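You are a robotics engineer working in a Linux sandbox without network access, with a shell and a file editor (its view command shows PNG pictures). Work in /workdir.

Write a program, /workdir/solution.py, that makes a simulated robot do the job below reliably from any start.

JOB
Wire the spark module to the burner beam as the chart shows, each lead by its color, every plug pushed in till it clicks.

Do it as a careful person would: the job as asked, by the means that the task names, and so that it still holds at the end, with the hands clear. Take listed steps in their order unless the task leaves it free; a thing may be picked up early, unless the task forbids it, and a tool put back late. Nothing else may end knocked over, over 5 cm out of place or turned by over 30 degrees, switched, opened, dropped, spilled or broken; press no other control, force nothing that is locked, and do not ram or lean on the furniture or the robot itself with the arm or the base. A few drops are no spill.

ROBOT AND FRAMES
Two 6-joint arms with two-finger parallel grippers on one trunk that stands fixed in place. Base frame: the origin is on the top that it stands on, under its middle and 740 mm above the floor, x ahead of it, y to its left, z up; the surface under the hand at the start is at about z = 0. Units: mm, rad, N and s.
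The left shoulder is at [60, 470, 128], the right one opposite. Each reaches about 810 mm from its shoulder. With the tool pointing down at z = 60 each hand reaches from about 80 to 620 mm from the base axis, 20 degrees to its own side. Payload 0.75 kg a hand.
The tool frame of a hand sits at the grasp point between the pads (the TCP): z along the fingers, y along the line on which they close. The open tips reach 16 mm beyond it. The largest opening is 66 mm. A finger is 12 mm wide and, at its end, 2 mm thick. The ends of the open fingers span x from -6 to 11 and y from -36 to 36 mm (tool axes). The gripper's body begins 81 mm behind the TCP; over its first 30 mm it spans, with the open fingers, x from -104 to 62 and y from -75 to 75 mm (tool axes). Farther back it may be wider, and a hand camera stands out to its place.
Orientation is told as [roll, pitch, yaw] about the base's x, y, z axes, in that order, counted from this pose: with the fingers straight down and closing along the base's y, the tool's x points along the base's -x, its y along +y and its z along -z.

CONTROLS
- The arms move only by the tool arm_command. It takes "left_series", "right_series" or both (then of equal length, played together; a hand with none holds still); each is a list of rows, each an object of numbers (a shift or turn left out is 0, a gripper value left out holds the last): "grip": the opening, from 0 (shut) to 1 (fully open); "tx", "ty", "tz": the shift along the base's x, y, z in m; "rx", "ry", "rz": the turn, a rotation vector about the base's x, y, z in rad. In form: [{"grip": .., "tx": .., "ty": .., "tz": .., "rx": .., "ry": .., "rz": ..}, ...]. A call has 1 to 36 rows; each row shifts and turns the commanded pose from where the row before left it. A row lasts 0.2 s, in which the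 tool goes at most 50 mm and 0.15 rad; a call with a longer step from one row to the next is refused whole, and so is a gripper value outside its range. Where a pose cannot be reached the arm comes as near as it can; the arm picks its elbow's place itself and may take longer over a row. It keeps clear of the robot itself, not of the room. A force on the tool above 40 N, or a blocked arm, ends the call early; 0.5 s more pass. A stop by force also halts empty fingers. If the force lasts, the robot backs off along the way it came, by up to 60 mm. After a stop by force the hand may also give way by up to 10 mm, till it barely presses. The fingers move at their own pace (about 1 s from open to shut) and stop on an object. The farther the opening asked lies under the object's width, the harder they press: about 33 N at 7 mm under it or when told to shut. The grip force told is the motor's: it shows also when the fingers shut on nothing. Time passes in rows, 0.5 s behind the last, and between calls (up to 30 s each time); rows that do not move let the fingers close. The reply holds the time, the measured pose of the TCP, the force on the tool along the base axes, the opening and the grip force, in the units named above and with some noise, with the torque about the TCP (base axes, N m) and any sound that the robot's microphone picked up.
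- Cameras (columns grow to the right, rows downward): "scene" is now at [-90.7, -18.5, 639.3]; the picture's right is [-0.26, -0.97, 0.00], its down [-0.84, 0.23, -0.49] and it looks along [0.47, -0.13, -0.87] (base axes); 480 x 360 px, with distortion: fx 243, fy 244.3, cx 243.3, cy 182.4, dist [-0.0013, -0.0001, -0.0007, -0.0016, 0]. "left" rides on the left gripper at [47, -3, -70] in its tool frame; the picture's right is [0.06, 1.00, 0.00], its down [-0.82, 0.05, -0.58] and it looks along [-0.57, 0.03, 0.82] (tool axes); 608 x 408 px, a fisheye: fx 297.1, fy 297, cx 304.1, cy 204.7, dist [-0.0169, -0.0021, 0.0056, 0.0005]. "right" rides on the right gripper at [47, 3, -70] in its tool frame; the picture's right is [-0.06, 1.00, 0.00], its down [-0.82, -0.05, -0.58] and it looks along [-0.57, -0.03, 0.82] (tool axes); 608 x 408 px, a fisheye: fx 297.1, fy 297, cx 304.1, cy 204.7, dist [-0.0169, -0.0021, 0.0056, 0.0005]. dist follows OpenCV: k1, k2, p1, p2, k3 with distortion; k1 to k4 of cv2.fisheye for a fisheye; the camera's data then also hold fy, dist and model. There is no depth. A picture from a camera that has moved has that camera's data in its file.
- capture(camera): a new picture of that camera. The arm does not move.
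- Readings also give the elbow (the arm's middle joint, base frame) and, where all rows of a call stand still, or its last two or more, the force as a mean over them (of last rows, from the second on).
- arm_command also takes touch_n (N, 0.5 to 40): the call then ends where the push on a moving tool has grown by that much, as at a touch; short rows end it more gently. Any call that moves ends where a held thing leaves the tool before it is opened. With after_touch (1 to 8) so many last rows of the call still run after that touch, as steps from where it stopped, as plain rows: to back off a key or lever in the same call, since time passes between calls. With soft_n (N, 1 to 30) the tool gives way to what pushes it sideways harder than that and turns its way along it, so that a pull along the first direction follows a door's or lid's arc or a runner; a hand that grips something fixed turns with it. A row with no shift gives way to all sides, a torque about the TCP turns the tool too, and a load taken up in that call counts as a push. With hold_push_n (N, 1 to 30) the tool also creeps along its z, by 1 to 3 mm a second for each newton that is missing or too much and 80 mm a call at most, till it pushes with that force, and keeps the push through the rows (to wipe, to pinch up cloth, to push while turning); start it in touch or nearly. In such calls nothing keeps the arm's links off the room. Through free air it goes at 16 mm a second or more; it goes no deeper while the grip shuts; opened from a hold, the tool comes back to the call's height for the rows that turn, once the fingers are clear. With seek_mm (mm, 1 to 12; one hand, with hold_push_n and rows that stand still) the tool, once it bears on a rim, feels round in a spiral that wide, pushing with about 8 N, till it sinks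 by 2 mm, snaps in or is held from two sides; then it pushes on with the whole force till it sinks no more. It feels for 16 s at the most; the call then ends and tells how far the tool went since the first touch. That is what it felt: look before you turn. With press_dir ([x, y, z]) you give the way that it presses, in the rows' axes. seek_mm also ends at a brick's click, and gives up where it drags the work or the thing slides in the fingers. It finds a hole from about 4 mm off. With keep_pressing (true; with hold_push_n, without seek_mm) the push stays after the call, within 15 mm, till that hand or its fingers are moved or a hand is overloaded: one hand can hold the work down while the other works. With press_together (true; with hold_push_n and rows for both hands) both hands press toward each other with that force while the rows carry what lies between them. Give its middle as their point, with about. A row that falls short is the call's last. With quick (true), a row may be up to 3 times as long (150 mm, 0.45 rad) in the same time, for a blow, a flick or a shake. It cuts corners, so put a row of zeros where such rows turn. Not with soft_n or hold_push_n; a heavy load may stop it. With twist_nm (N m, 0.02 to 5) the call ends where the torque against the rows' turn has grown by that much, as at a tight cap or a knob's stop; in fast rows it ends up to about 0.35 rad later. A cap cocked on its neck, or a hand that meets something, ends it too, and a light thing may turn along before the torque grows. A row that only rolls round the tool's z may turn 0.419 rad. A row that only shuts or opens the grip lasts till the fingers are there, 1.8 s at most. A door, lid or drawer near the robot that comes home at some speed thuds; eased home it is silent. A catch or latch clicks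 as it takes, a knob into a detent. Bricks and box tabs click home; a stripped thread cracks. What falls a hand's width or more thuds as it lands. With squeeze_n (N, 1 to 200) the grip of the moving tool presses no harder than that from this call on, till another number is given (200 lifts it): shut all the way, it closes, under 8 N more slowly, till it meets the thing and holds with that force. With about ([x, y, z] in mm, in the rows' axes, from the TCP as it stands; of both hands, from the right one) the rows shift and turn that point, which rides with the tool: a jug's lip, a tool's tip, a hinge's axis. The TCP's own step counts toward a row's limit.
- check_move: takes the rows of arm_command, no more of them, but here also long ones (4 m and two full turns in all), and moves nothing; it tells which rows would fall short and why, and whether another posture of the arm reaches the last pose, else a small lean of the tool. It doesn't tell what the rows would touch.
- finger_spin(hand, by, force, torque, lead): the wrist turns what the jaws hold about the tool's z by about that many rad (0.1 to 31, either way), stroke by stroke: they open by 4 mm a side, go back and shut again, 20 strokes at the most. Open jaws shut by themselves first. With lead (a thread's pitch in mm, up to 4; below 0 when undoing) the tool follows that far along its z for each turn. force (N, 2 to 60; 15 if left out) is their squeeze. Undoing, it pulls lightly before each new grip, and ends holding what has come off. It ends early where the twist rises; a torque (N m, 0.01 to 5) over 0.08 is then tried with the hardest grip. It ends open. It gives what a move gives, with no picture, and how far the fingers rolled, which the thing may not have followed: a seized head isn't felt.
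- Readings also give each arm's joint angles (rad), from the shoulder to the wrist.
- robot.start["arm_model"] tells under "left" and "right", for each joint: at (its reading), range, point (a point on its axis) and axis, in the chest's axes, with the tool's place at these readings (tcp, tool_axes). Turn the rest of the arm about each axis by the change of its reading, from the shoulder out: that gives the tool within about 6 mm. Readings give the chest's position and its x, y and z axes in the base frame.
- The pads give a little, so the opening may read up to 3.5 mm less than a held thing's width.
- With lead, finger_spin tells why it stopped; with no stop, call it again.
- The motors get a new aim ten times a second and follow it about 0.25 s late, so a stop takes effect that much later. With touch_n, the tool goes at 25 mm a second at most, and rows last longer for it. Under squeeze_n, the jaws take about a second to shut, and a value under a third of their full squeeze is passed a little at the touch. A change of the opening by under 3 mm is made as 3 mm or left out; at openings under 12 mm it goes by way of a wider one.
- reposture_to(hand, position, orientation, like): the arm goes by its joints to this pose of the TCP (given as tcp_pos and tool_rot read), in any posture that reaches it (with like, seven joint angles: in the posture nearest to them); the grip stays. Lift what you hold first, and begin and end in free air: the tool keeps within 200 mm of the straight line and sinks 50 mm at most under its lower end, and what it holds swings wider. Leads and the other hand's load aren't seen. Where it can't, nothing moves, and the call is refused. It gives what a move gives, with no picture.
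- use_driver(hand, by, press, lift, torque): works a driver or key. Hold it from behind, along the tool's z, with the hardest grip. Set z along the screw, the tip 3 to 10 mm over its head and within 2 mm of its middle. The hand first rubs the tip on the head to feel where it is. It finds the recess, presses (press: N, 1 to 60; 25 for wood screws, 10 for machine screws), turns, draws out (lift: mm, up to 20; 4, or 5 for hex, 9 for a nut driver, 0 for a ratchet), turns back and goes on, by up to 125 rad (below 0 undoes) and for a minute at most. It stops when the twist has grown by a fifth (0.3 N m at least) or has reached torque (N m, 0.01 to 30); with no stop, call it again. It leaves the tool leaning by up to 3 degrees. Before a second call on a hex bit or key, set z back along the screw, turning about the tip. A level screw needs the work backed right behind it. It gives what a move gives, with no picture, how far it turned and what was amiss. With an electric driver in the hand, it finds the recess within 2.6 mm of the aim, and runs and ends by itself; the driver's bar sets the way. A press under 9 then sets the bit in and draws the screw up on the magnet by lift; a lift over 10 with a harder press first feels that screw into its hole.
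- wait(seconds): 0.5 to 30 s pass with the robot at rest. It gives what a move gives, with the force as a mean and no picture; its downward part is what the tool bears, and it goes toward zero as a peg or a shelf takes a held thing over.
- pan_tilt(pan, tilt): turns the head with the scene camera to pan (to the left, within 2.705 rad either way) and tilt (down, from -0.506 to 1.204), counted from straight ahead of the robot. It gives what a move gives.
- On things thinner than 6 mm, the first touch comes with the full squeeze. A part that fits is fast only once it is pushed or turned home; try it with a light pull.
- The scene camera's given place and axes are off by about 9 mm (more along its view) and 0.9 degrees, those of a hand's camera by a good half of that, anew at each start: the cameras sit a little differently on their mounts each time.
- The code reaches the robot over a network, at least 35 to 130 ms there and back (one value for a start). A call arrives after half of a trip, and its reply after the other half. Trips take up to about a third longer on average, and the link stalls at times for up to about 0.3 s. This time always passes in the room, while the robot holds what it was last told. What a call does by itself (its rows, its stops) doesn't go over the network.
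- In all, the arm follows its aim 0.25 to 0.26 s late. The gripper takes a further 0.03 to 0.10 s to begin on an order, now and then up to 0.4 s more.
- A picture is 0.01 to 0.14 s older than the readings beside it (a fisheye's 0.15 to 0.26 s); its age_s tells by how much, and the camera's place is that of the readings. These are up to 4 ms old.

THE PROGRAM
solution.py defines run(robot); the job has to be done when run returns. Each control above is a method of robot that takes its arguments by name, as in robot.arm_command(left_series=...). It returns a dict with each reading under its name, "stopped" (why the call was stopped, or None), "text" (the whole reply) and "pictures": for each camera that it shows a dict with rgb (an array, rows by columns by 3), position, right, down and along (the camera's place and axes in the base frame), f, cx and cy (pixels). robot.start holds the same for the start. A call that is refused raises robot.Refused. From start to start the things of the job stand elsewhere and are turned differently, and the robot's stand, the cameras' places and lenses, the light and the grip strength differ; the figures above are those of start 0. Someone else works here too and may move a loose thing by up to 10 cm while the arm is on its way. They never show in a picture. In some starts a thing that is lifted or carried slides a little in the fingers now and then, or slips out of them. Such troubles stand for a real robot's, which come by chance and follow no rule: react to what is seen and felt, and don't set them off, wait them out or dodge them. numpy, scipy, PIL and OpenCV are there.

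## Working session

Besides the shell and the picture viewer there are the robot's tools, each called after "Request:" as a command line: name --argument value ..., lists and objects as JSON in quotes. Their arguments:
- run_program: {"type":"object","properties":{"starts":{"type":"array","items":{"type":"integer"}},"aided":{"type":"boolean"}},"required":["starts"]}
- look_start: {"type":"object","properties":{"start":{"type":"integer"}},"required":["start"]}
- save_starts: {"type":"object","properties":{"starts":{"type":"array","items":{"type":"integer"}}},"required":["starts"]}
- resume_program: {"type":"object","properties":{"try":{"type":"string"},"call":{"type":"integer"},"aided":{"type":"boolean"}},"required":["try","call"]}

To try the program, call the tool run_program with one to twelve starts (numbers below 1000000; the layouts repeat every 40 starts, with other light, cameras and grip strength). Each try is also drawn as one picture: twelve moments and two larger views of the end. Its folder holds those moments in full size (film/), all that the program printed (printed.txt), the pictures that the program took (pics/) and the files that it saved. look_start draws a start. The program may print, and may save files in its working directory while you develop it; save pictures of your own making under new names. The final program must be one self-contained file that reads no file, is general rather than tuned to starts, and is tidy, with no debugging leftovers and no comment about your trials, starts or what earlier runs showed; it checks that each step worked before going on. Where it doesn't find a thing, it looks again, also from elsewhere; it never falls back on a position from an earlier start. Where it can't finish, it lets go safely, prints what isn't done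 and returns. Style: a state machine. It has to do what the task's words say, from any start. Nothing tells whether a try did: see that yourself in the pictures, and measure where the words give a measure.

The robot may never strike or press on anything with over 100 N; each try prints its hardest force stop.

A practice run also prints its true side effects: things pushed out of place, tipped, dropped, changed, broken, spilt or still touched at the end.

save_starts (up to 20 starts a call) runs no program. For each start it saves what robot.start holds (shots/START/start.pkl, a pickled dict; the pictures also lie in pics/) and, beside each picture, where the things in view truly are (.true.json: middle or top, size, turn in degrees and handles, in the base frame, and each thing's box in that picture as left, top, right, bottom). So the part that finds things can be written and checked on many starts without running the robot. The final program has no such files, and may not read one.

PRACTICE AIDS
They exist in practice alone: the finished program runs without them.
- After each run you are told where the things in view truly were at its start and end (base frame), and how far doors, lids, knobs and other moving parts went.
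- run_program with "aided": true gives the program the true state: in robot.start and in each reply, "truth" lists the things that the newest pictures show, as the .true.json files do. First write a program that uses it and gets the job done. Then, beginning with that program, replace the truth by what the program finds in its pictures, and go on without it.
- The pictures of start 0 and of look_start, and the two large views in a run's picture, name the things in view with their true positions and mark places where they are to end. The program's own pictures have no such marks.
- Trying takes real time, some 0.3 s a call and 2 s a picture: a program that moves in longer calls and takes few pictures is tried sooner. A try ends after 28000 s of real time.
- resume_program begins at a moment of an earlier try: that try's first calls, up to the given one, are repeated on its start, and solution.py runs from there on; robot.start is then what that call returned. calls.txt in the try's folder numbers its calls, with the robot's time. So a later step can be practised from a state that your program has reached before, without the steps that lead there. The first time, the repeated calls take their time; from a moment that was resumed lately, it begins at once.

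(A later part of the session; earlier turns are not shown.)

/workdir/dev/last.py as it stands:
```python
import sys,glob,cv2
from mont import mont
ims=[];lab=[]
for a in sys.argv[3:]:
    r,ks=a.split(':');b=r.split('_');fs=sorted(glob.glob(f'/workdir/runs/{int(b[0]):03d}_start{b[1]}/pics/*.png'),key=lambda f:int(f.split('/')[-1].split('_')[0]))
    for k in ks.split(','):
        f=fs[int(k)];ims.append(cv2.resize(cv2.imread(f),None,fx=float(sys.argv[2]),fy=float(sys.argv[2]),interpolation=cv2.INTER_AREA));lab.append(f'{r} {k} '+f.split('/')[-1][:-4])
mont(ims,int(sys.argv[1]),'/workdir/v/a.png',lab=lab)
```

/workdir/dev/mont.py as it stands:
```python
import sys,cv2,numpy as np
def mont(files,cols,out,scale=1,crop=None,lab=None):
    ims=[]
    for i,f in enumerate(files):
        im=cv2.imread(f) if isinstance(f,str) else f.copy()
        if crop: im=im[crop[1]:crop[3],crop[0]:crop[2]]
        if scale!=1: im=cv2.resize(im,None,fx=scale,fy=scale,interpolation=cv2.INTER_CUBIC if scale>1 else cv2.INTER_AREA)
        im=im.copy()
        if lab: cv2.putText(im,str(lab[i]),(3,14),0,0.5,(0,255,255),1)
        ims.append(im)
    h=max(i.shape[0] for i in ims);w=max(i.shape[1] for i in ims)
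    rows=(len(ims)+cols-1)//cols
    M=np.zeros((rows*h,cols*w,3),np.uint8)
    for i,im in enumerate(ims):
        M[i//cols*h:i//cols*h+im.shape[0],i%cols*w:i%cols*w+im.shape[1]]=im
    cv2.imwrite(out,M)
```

View /workdir/v/a.png

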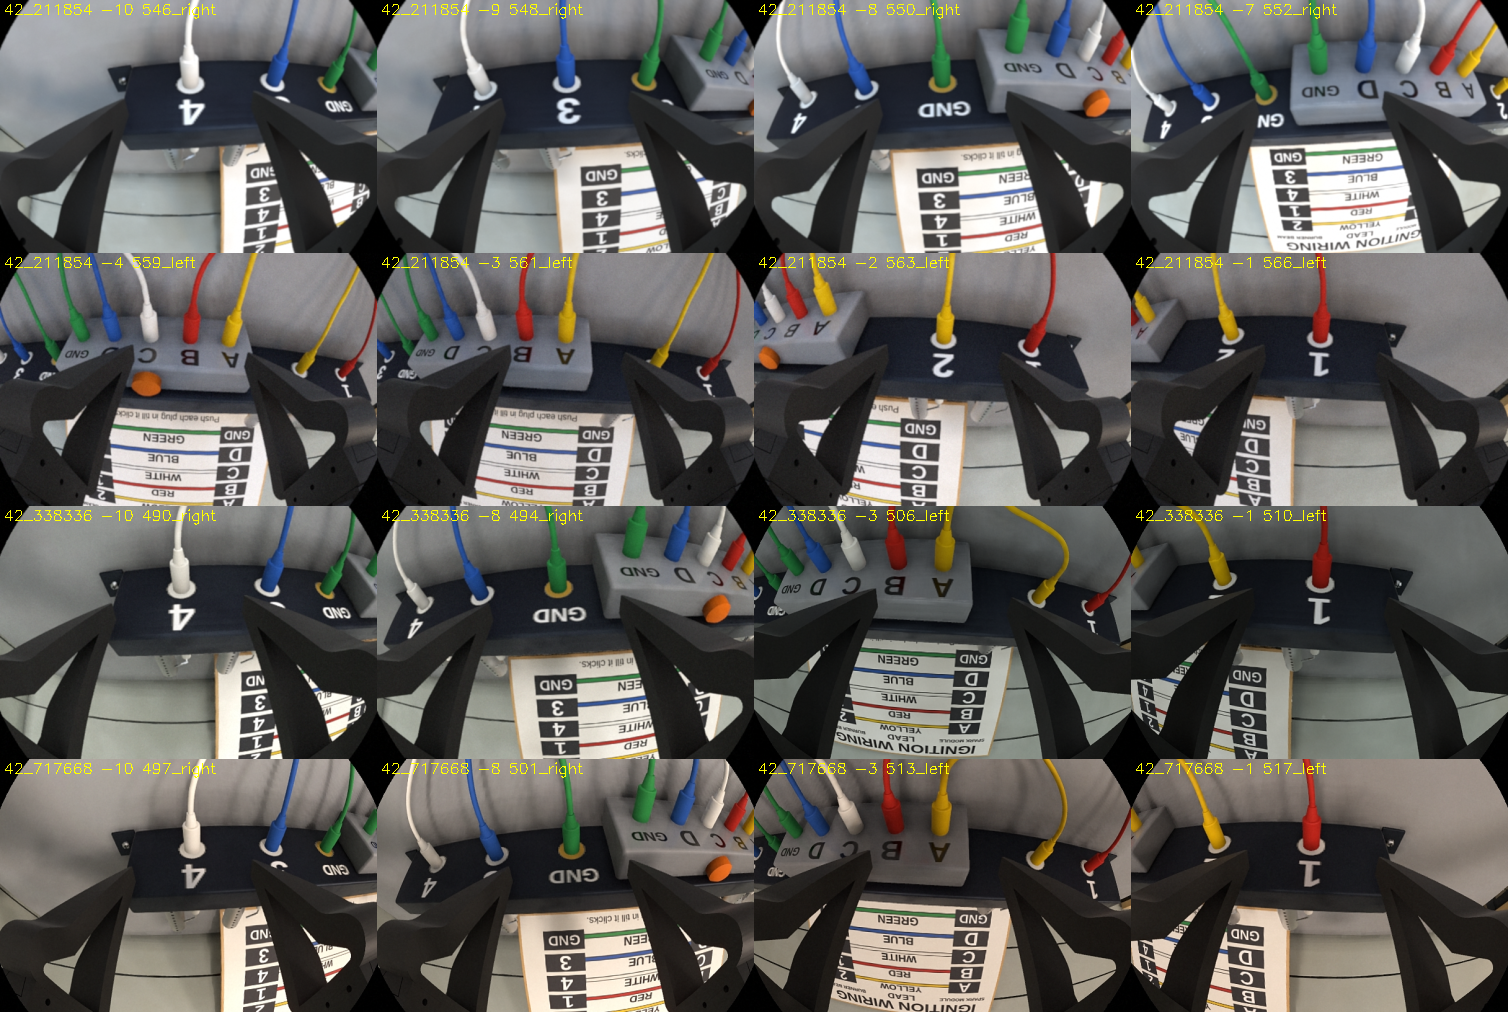

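```bash
cd /workdir/runs/042_start717668; cat printed.txt | cut -c1-200; ls pics/*.png | sed 's/pics\///;s/.png//' | sort -n | awk '{printf "%d:%s ", NR-1,$1}' | cut -c1-2400; echo; head -c 400 pics/$(ls pics | grep json | sort -n | sed -n 20p)
```

```text
SHIFT: the left arm was stopped: stopped in row 1 (left hand): the force on the tool passed its limit at 40 N (the readings are from after the stop); the commanded pose is now the measured one
All leads are plugged in as the chart shows.
0:000_left 1:000_right 2:000_scene 3:006_left 4:008_left 5:011_left 6:014_left 7:016_left 8:019_left 9:021_left 10:024_left 11:029_right 12:031_right 13:034_right 14:037_right 15:039_right 16:042_right 17:044_right 18:047_right 19:049_right 20:052_right 21:054_right 22:058_left 23:061_left 24:063_left 25:067_left 26:069_left 27:071_left 28:085_left 29:088_right 30:091_right 31:093_right 32:095_right 33:099_right 34:101_right 35:104_right 36:106_right 37:108_right 38:115_right 39:123_right 40:126_right 41:128_right 42:130_right 43:133_right 44:135_right 45:138_right 46:141_right 47:143_right 48:155_right 49:158_right 50:160_right 51:162_right 52:164_right 53:168_right 54:170_right 55:172_right 56:178_right 57:185_right 58:189_left 59:191_left 60:193_left 61:197_right 62:203_right 63:210_right 64:213_right 65:215_right 66:217_right 67:219_right 68:222_right 69:225_right 70:227_right 71:229_right 72:231_right 73:242_right 74:244_right 75:246_right 76:248_right 77:250_right 78:254_right 79:256_right 80:258_right 81:270_right 82:272_right 83:274_right 84:276_right 85:279_right 86:286_right 87:294_right 88:296_right 89:298_right 90:300_right 91:302_right 92:305_right 93:312_right 94:314_right 95:317_left 96:320_left 97:322_left 98:325_left 99:327_left 100:329_left 101:340_left 102:343_right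 103:345_right 104:348_left 105:350_left 106:352_left 107:355_left 108:358_left 109:360_left 110:371_left 111:373_left 112:375_left 113:378_left 114:380_left 115:390_left 116:393_left 117:395_left 118:397_left 119:399_left 120:401_left 121:409_left 122:411_left 123:414_left 124:417_right 125:419_right 126:421_right 127:424_right 128:426_right 129:428_right 130:440_right 131:443_left 132:446_right 133:451_left 134:453_left 135:460_left 136:465_left 137:468_right 138:470_right 139:472_right 140:474_right 141:476_right 142:479_right 143:481_right 144:484_right 145:495_right 146:497_right 147:499_right 148:501_right 149:503_right 150:505_right 151:507_right 152:510_right 153:513_left 154:515_left 155:517_left 

{"position": [203.0, -54.6, 206.3], "right": [0.0577, 0.9975, 0.0426], "down": [0.5099, -0.0661, 0.8577], "along": [0.8583, -0.0277, -0.5124], "f": 297.1, "cx": 304.1, "cy": 204.7, "fy": 297.0, "dist": [-0.0169, -0.0021, 0.0056, 0.0005], "model": "fisheye", "age_s": 0.224}
```

```bash
cd /workdir; cat src/p4_arm.py | sed -n 60,246p
```

```text
        self.cover = (self.cover + self.cover.T) / 2 + 0.03 * min(oddness - 1, 3) * self.first
        return shifted(self.chain.pose(command), -change[:3]) @ frame(axes=turn(-change[3:6]))


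class Arm:
    """Moves one hand to true poses in the work frame, making up for the joints' friction and sag."""

    STIFFNESS = np.array([170, 250, 350, 100, 160, 30]) * 1e3
    HULL = np.array([[x, y, -81] for x in (-104, -20, 62) for y in (-75, 0, 75)]
                    + [[x, y, -110] for x in (-104, 62) for y in (-75, 75)]
                    + [[65, y, -60] for y in (-20, 20)]
                    + [[x, side * y, z] for side in (1, -1)
                       for z, y, *xs in ((16, 14, -3, 7), (0, 20, -6, 11), (-15, 25, -8, 15), (-30, 30, -11, 17),
                                         (-36, 37, -12, 20), (-42, 53, -14, 24), (-50, 75, -20, 26)) for x in xs])

    def __init__(self, robot, side):
        self.robot, self.side, self.sign = robot, side, SIDES[side]
        self.chain = Chain(robot.start, side)
        self.locator = Locator(self.chain, OUT_OF_REACH)
        self.read(robot.start)
        self.aim = self.chain.pose(self.angles)
        self.lag = Lag(self.chain)

    @property
    def pose(self):
        return self.locator.tool(self.angles)

    def station(self, x, out, z, pitch=0.0):
        """A hand pose that is given from the robot's base, out mm to this arm's own side."""
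        return inv(self.locator.parts()[1]) @ frame([x, out * self.sign, z], hand_axes(pitch=pitch))

    def read(self, reply):
        def reading(name):
            return np.array(reply[f'{self.side}_{name}'], float)

        pose = frame(reading('tcp_pos'), Rotation.from_euler('xyz', reading('tool_rot')).as_matrix() @ FINGERS_DOWN)
        self.angles = self.chain.solve(pose, reading('joint angles')[self.chain.moving])[0]
        self.opening, self.force = float(reading('grip_width')), reading('force')
        self.clicked = any(sound in str(reply.get('heard')) for sound in ('snap', 'click'))

    def strain(self, angles):
        """Nil for an easy posture; over 1 near full stretch, a straight wrist or a joint's limit."""
        room = np.minimum(angles - self.chain.limits[:, 0], self.chain.limits[:, 1] - angles).min()
        return max((1.05 - angles[2]) / 0.55, (0.7 - angles[4]) / 0.45, (0.35 - room) / 0.25, 0)

    def collides(self, pose, seated):
        """Whether the hand would meet the table, the work, a seated plug or the robot itself."""
        x, y, z = carry(pose, self.HULL).T
        top = np.where(np.abs(y) < 25, BUTTON[2] + 10, MODULE_HEIGHT + 4)
        module = (x > -1.5) & (np.abs(y) < MODULE_HALF_WIDTH + 4) & (z < top)
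        beam = (x > MODULE_DEPTH - 3) & (np.abs(y) < BEAM_HALF_WIDTH + 25) & (z < BEAM_HEIGHT + 10)
        plugs = [(x > socket.place[0] - 55) & (np.hypot(y - socket.place[1], z - SOCKET_HEIGHT) < 11)
                 for socket in seated]
        hand = carry(self.locator.parts()[1] @ pose, np.vstack([self.HULL, [[0, 0, -200]]]))[:, :2]
        shoulder = self.chain.points[0, :2]
        return ((module | beam | (x > 150) | (z < -4)).any() or np.any(plugs)
                or np.linalg.norm(hand, axis=1).min() < 85 or np.linalg.norm(hand - shoulder, axis=1).min() < 130
                or np.linalg.norm(np.linspace(shoulder, hand[-1], 20), axis=1).min() < 110)

    def effort(self, poses, seated=(), stretch=FULL_STRETCH):
        """The worst strain over the poses; infinite if one is out of reach or would collide."""
        worst = 0.0
        for pose in poses:
            in_base = self.locator.parts()[1] @ pose
            if np.linalg.norm(self.chain.stretch(in_base)) > stretch or self.collides(pose, seated):
                return np.inf
            swing = np.arctan2(*(in_base[:2, 3] - self.chain.points[0, :2])[::-1])
            twist = np.arctan2(-in_base[0, 1], in_base[1, 1]) - swing
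            sense = self.chain.axes[0, 2]
            angles, miss = self.locator.solve(pose, np.array([sense * swing, 0.7, 1.3, 0, 1.1, -sense * twist]))
            worst = max(worst, self.strain(angles))
            if miss > 0.5 or worst > 1:
                return np.inf
        return worst

    def line(self, angles, goal, pace, spin):
        """Joint angles from these along a straight line to the goal, with a further spin about the vertical."""
        pose, path = self.locator.tool(angles), []
        shift, rotation = difference(pose, goal)
        count = int(max(np.linalg.norm(shift) / pace, np.linalg.norm(rotation + spin * UP) / 0.12)) + 1
        for share in np.arange(1, count + 1) / count:
            axes = turn(share * spin * UP) @ turn(share * rotation) @ pose[:3, :3]
            angles, miss = self.locator.solve(frame(pose[:3, 3] + share * shift, axes), angles)
            if miss > 3:
                return None
            path.append(angles)
        return path

    def route(self, goals, pace):
        """Joint angles through the goals, with a rest at each; in free air the wrist may go the long way round."""
        path = [self.angles]
        for start, goal in zip((self.pose, *goals), goals):
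            spins = (0, 2 * np.pi, -2 * np.pi) if min(start[2, 3], goal[2, 3]) > 60 else (0,)
            line = next(filter(None, (self.line(path[-1], goal, pace, spin) for spin in spins)), None)
            if line is None:
                raise Trouble(f'the {self.side} arm cannot reach there')
            path += line + line[-1:]
        return path[1:]

    def send(self, rows):
        before = self.angles
        for first in range(0, len(rows), 36):
            reply = self.robot.arm_command(**{f'{self.side}_series': rows[first:first + 36]})
            self.read(reply)
            if reply['stopped']:
                self.aim = self.lag.after_stop(self.angles)
                raise Trouble(f"the {self.side} arm was stopped: {reply['stopped']}")
        self.locator.travel(400 * np.linalg.norm(self.angles - before))

    def move(self, *goals, pace=42.0, opening=None, push=None):
        """Go through the goals; with push, end by pressing along the work frame's x with that force."""
        start, rows = self.angles, []
        path = self.route(goals, pace)
        befores, loads = [start] + path, np.zeros(len(path))
        jacobian, forward = self.chain.jacobian(path[-1])[1], np.r_[self.locator.parts()[1][:3, 0], 0, 0, 0]
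        if push is not None:
            path += [path[-1]] * 2
            befores = np.array(path) - (path[-1] - start + np.linalg.solve(jacobian, 5 * forward))
            loads = np.r_[loads[1:], 0.5, 1, 1] * push
        lever = jacobian.T @ forward / self.STIFFNESS
        for before, angles, load in zip(befores, path, loads):
            command = self.lag.command(before, angles) + load * lever
            aim = self.chain.pose(command)
            shift, rotation = difference(self.aim, aim)
            count = int(max(np.linalg.norm(shift) / 49, np.linalg.norm(rotation) / 0.145)) + 1
            steps = np.r_[shift / 1000, rotation] / count
            rows += [dict(zip(('tx', 'ty', 'tz', 'rx', 'ry', 'rz'), steps.tolist())) for _ in range(count)]
            self.aim = aim
        if opening is not None:
            rows[0]['grip'] = opening / FULL_OPENING
        self.send(rows)
        if push is None:
            self.aim = self.lag.learn(command, start, self.angles)

    def fly(self, goal, opening=None):
        """Go to the goal by a way that stays above the plugs and off the beam."""
        def clear(pose, front, floor):
            x, y, z = pose[:3, 3]
            return frame([min(x, front), y, max(z, floor)], pose[:3, :3])

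        stops = [self.pose]
        for stop in (clear(self.pose, np.inf, 55), clear(self.pose, -65, 80), clear(goal, -65, 80)):
            if min(distance(stop, stops[-1]), distance(stop, goal)) > 10:
                stops.append(stop)
        self.move(*stops[1:], goal, opening=opening)

    def grip(self, opening):
        self.send([{'grip': min(opening / FULL_OPENING, 1.0)}, {'tx': 0.0}, {'tx': 0.0}])

    def bears_down(self):
        return self.force[2] > 11

    def shut(self):
        """Shut the fingers, taking the strain off the joints first if they bear on the table."""
        if self.bears_down():
            self.lag.way = np.zeros(6)
            self.move(self.pose)
        self.grip(0)

    def picture(self):
        return View(self.robot.capture(camera=self.side)['pictures'][self.side])

    def look(self, seated=(), held=None):
        """A picture with its pose corrected by the sockets in view, and with the fingers masked."""
        view = self.picture()
        view.mount, view.opening = self.locator.mount, self.opening
        view.pose = self.pose @ view.mount
        hide_fingers(view, self.opening + 3.2 * (held is not None))
        past_fingers = view.open.copy()
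        for plug in [home(socket) for socket in seated] + ([] if held is None else [self.pose @ held]):
            view.open[plug_patch(view, plug, 0.8)] = 0
        view.marks = self.locator.register(view, self.angles, seated)
        view.open, view.seated = past_fingers, [home(socket) for socket in seated]
        return view


def home(socket):
    """The pose of a plug that is pushed all the way into a socket."""
    return frame(socket.place - BARREL_HALF * AHEAD)


def grasp_pose(pitch, along, depth, flipped=False):
    """The tool's pose in a plug's or cable's frame: pads at x = along, fingertips depth under the axis."""
    height = 16.3 * np.cos(pitch) + 7.3 * np.sin(pitch) - depth
    ahead = (height - 2.3 * np.sin(pitch)) * np.tan(pitch) - 2.3 * np.cos(pitch)
    return (frame(along * AHEAD, turn(UP * np.pi * flipped))
            @ frame([-ahead, 0, height], hand_axes(pitch=pitch)))
```

```bash
cd /workdir/dev; python last.py 4 0.68 42_717668:58,59,60,61,62,63,103,104,105,106,107,108; sed -n '170,195p' /workdir/runs/042_start717668/calls.txt | tr '\n' ';'
```

```text
170 302.4 s arm_command;171 303.8 s arm_command;172 303.9 s capture;173 309.2 s arm_command;174 316.9 s arm_command;175 318.5 s arm_command;176 320.1 s arm_command;177 324.2 s arm_command;178 324.3 s capture;179 327.5 s arm_command;180 327.6 s capture;181 331.8 s arm_command;182 331.9 s capture;183 335.0 s arm_command;184 335.1 s capture;185 336.9 s arm_command;186 337.0 s capture;187 339.3 s arm_command;188 342.7 s arm_command;189 342.8 s capture;190 345.4 s arm_command;191 345.5 s capture;192 347.6 s arm_command;193 347.7 s capture;194 350.7 s arm_command;195 350.8 s capture;
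```

View /workdir/v/a.png

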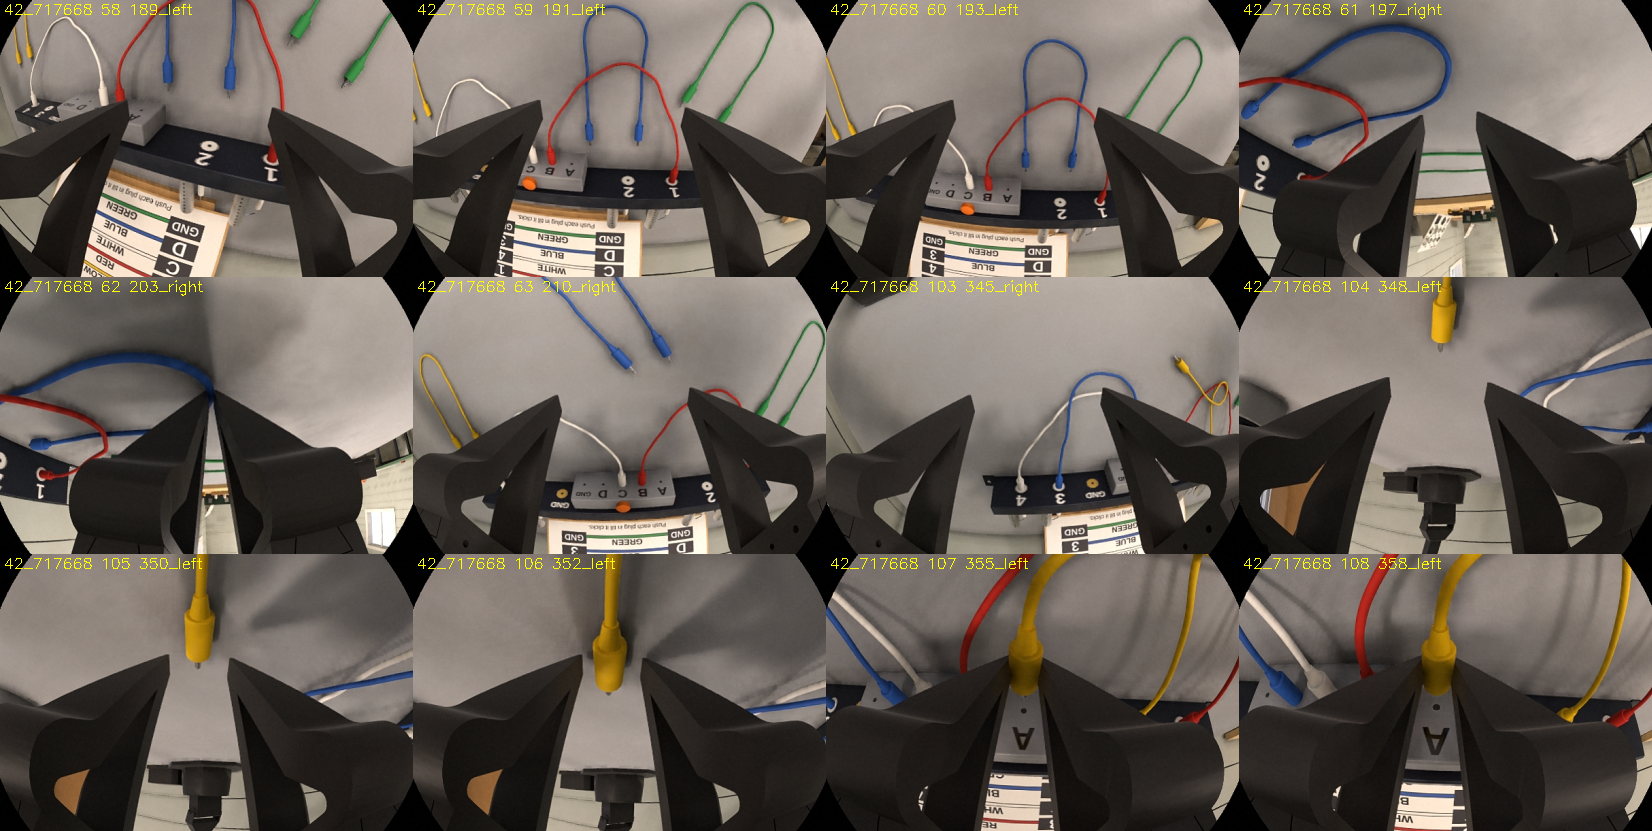

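```bash
cd /workdir/dev; python last.py 4 0.68 42_717668:112,113,114,115,116,117,118,119,120,121,122,123; sed -n '343,372p' /workdir/runs/042_start717668/calls.txt | tr '\n' ';' | sed 's/ s arm_command/ a/g'
```

```text
343 618.1 a;344 620.0 a;345 624.5 a;346 624.5 s capture;347 626.9 a;348 627.0 s capture;349 630.8 a;350 630.9 s capture;351 637.8 a;352 637.8 s capture;353 640.6 a;354 640.7 s capture;355 642.3 a;356 642.4 s capture;357 644.5 a;358 646.4 a;359 649.6 a;360 651.2 a;361 652.6 a;362 654.2 a;363 656.3 a;364 656.3 s capture;365 659.4 a;366 659.4 s capture;367 662.1 a;368 662.1 s capture;369 666.9 a;370 669.9 a;371 670.0 s capture;372 672.8 a;
```

View /workdir/v/a.png

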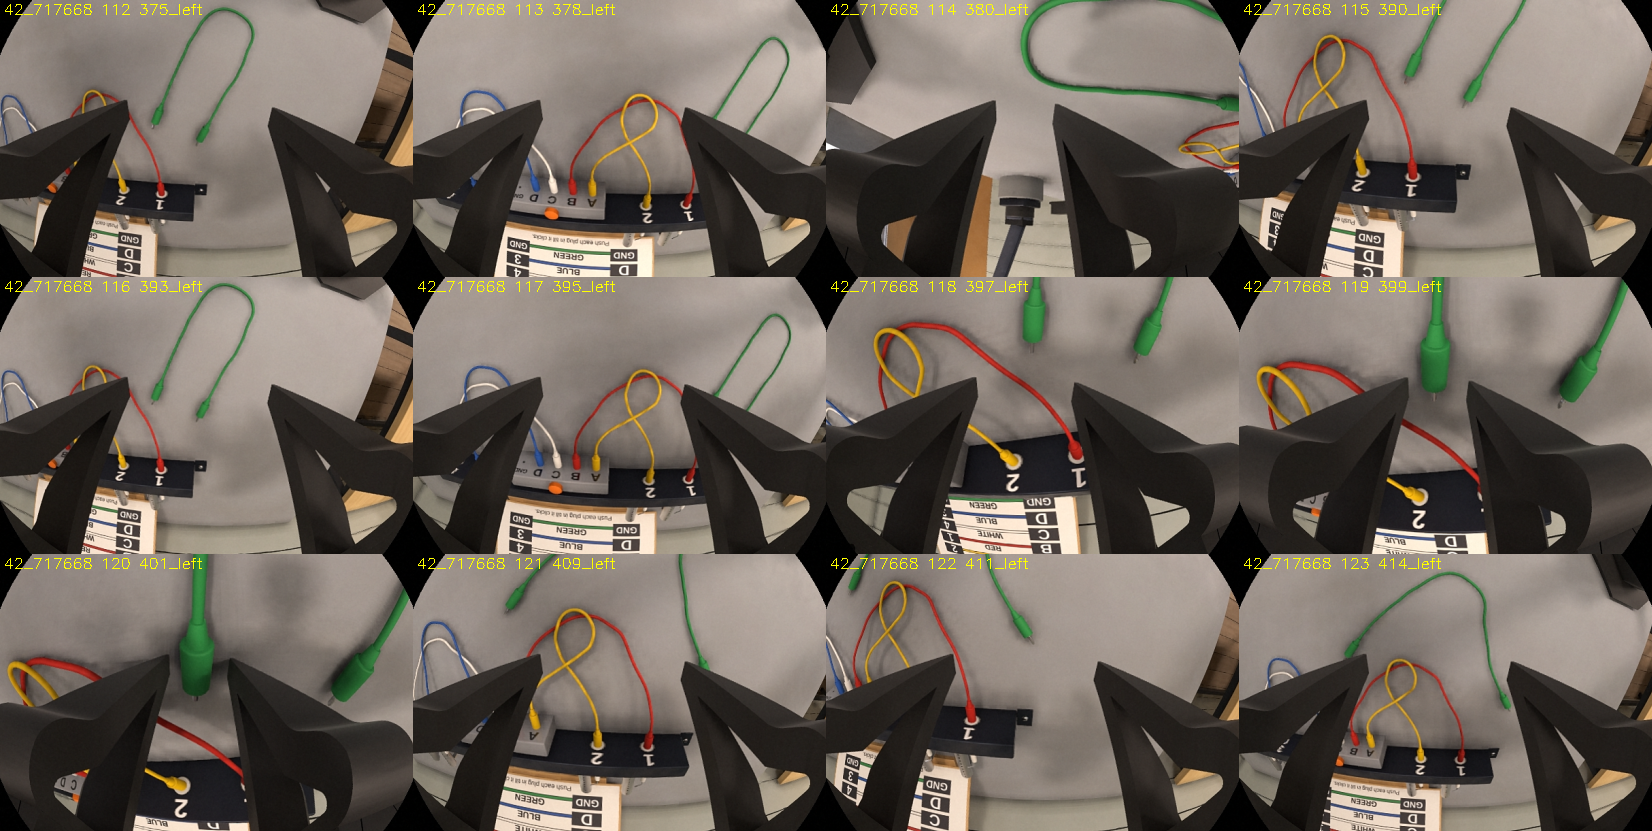

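```bash
cd /workdir; cmp solution.py runs/042_start698227/solution.py && echo "same as tested"; grep -nE "^(import|from) " solution.py; grep -nE "open\(|pickle|truth|aided|np\.load|imread|imwrite|\.save" solution.py; grep -niE "trial|start [0-9]|earlier run|debug|todo|tuned|layout" solution.py; grep -c "print(" solution.py; grep -n "^ *# " solution.py | grep -v -- "-----" | cut -c1-150; cat runs/042_*/printed.txt | cut -c1-60 | sort | uniq -c
```

```text
same as tested
7:from collections import Counter, namedtuple
8:from enum import Enum
9:from functools import cached_property, lru_cache
11:import cv2
12:import numpy as np
13:from numpy.linalg import inv
14:from numpy.polynomial.polynomial import polyval
15:from scipy import ndimage
16:from scipy.linalg import block_diag
17:from scipy.optimize import linear_sum_assignment
18:from scipy.spatial.transform import Rotation
5
27:# The work frame lies on the table under socket C: x into the sockets, y to the left, z up (mm).
36:# Width and pen strokes of each printed character, for a height of 100.
50:# A plug's frame lies in the middle of its barrel, x toward the pin.
58:# A loose lead lies in a U; its middle is so many steps of 5 mm along the cable.
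61:# The chart leans back behind the beam; it has a row for each lead, with a dark box at either end.
663:# The parts of a plug's outline, and the doubts about its expected x, y, z, yaw and tilt.
1206:# Where the pin is aimed at each attempt, and the forces that are tried in turn while it sticks.
1210:# How deep a pin is once it has found its hole and once it meets the catch;
1211:# how far a plug may stand out before the catch, behind the catch and at home.
     12 All leads are plugged in as the chart shows.
      1 SHIFT: the left arm was stopped: stopped in row 1 (left hand
```

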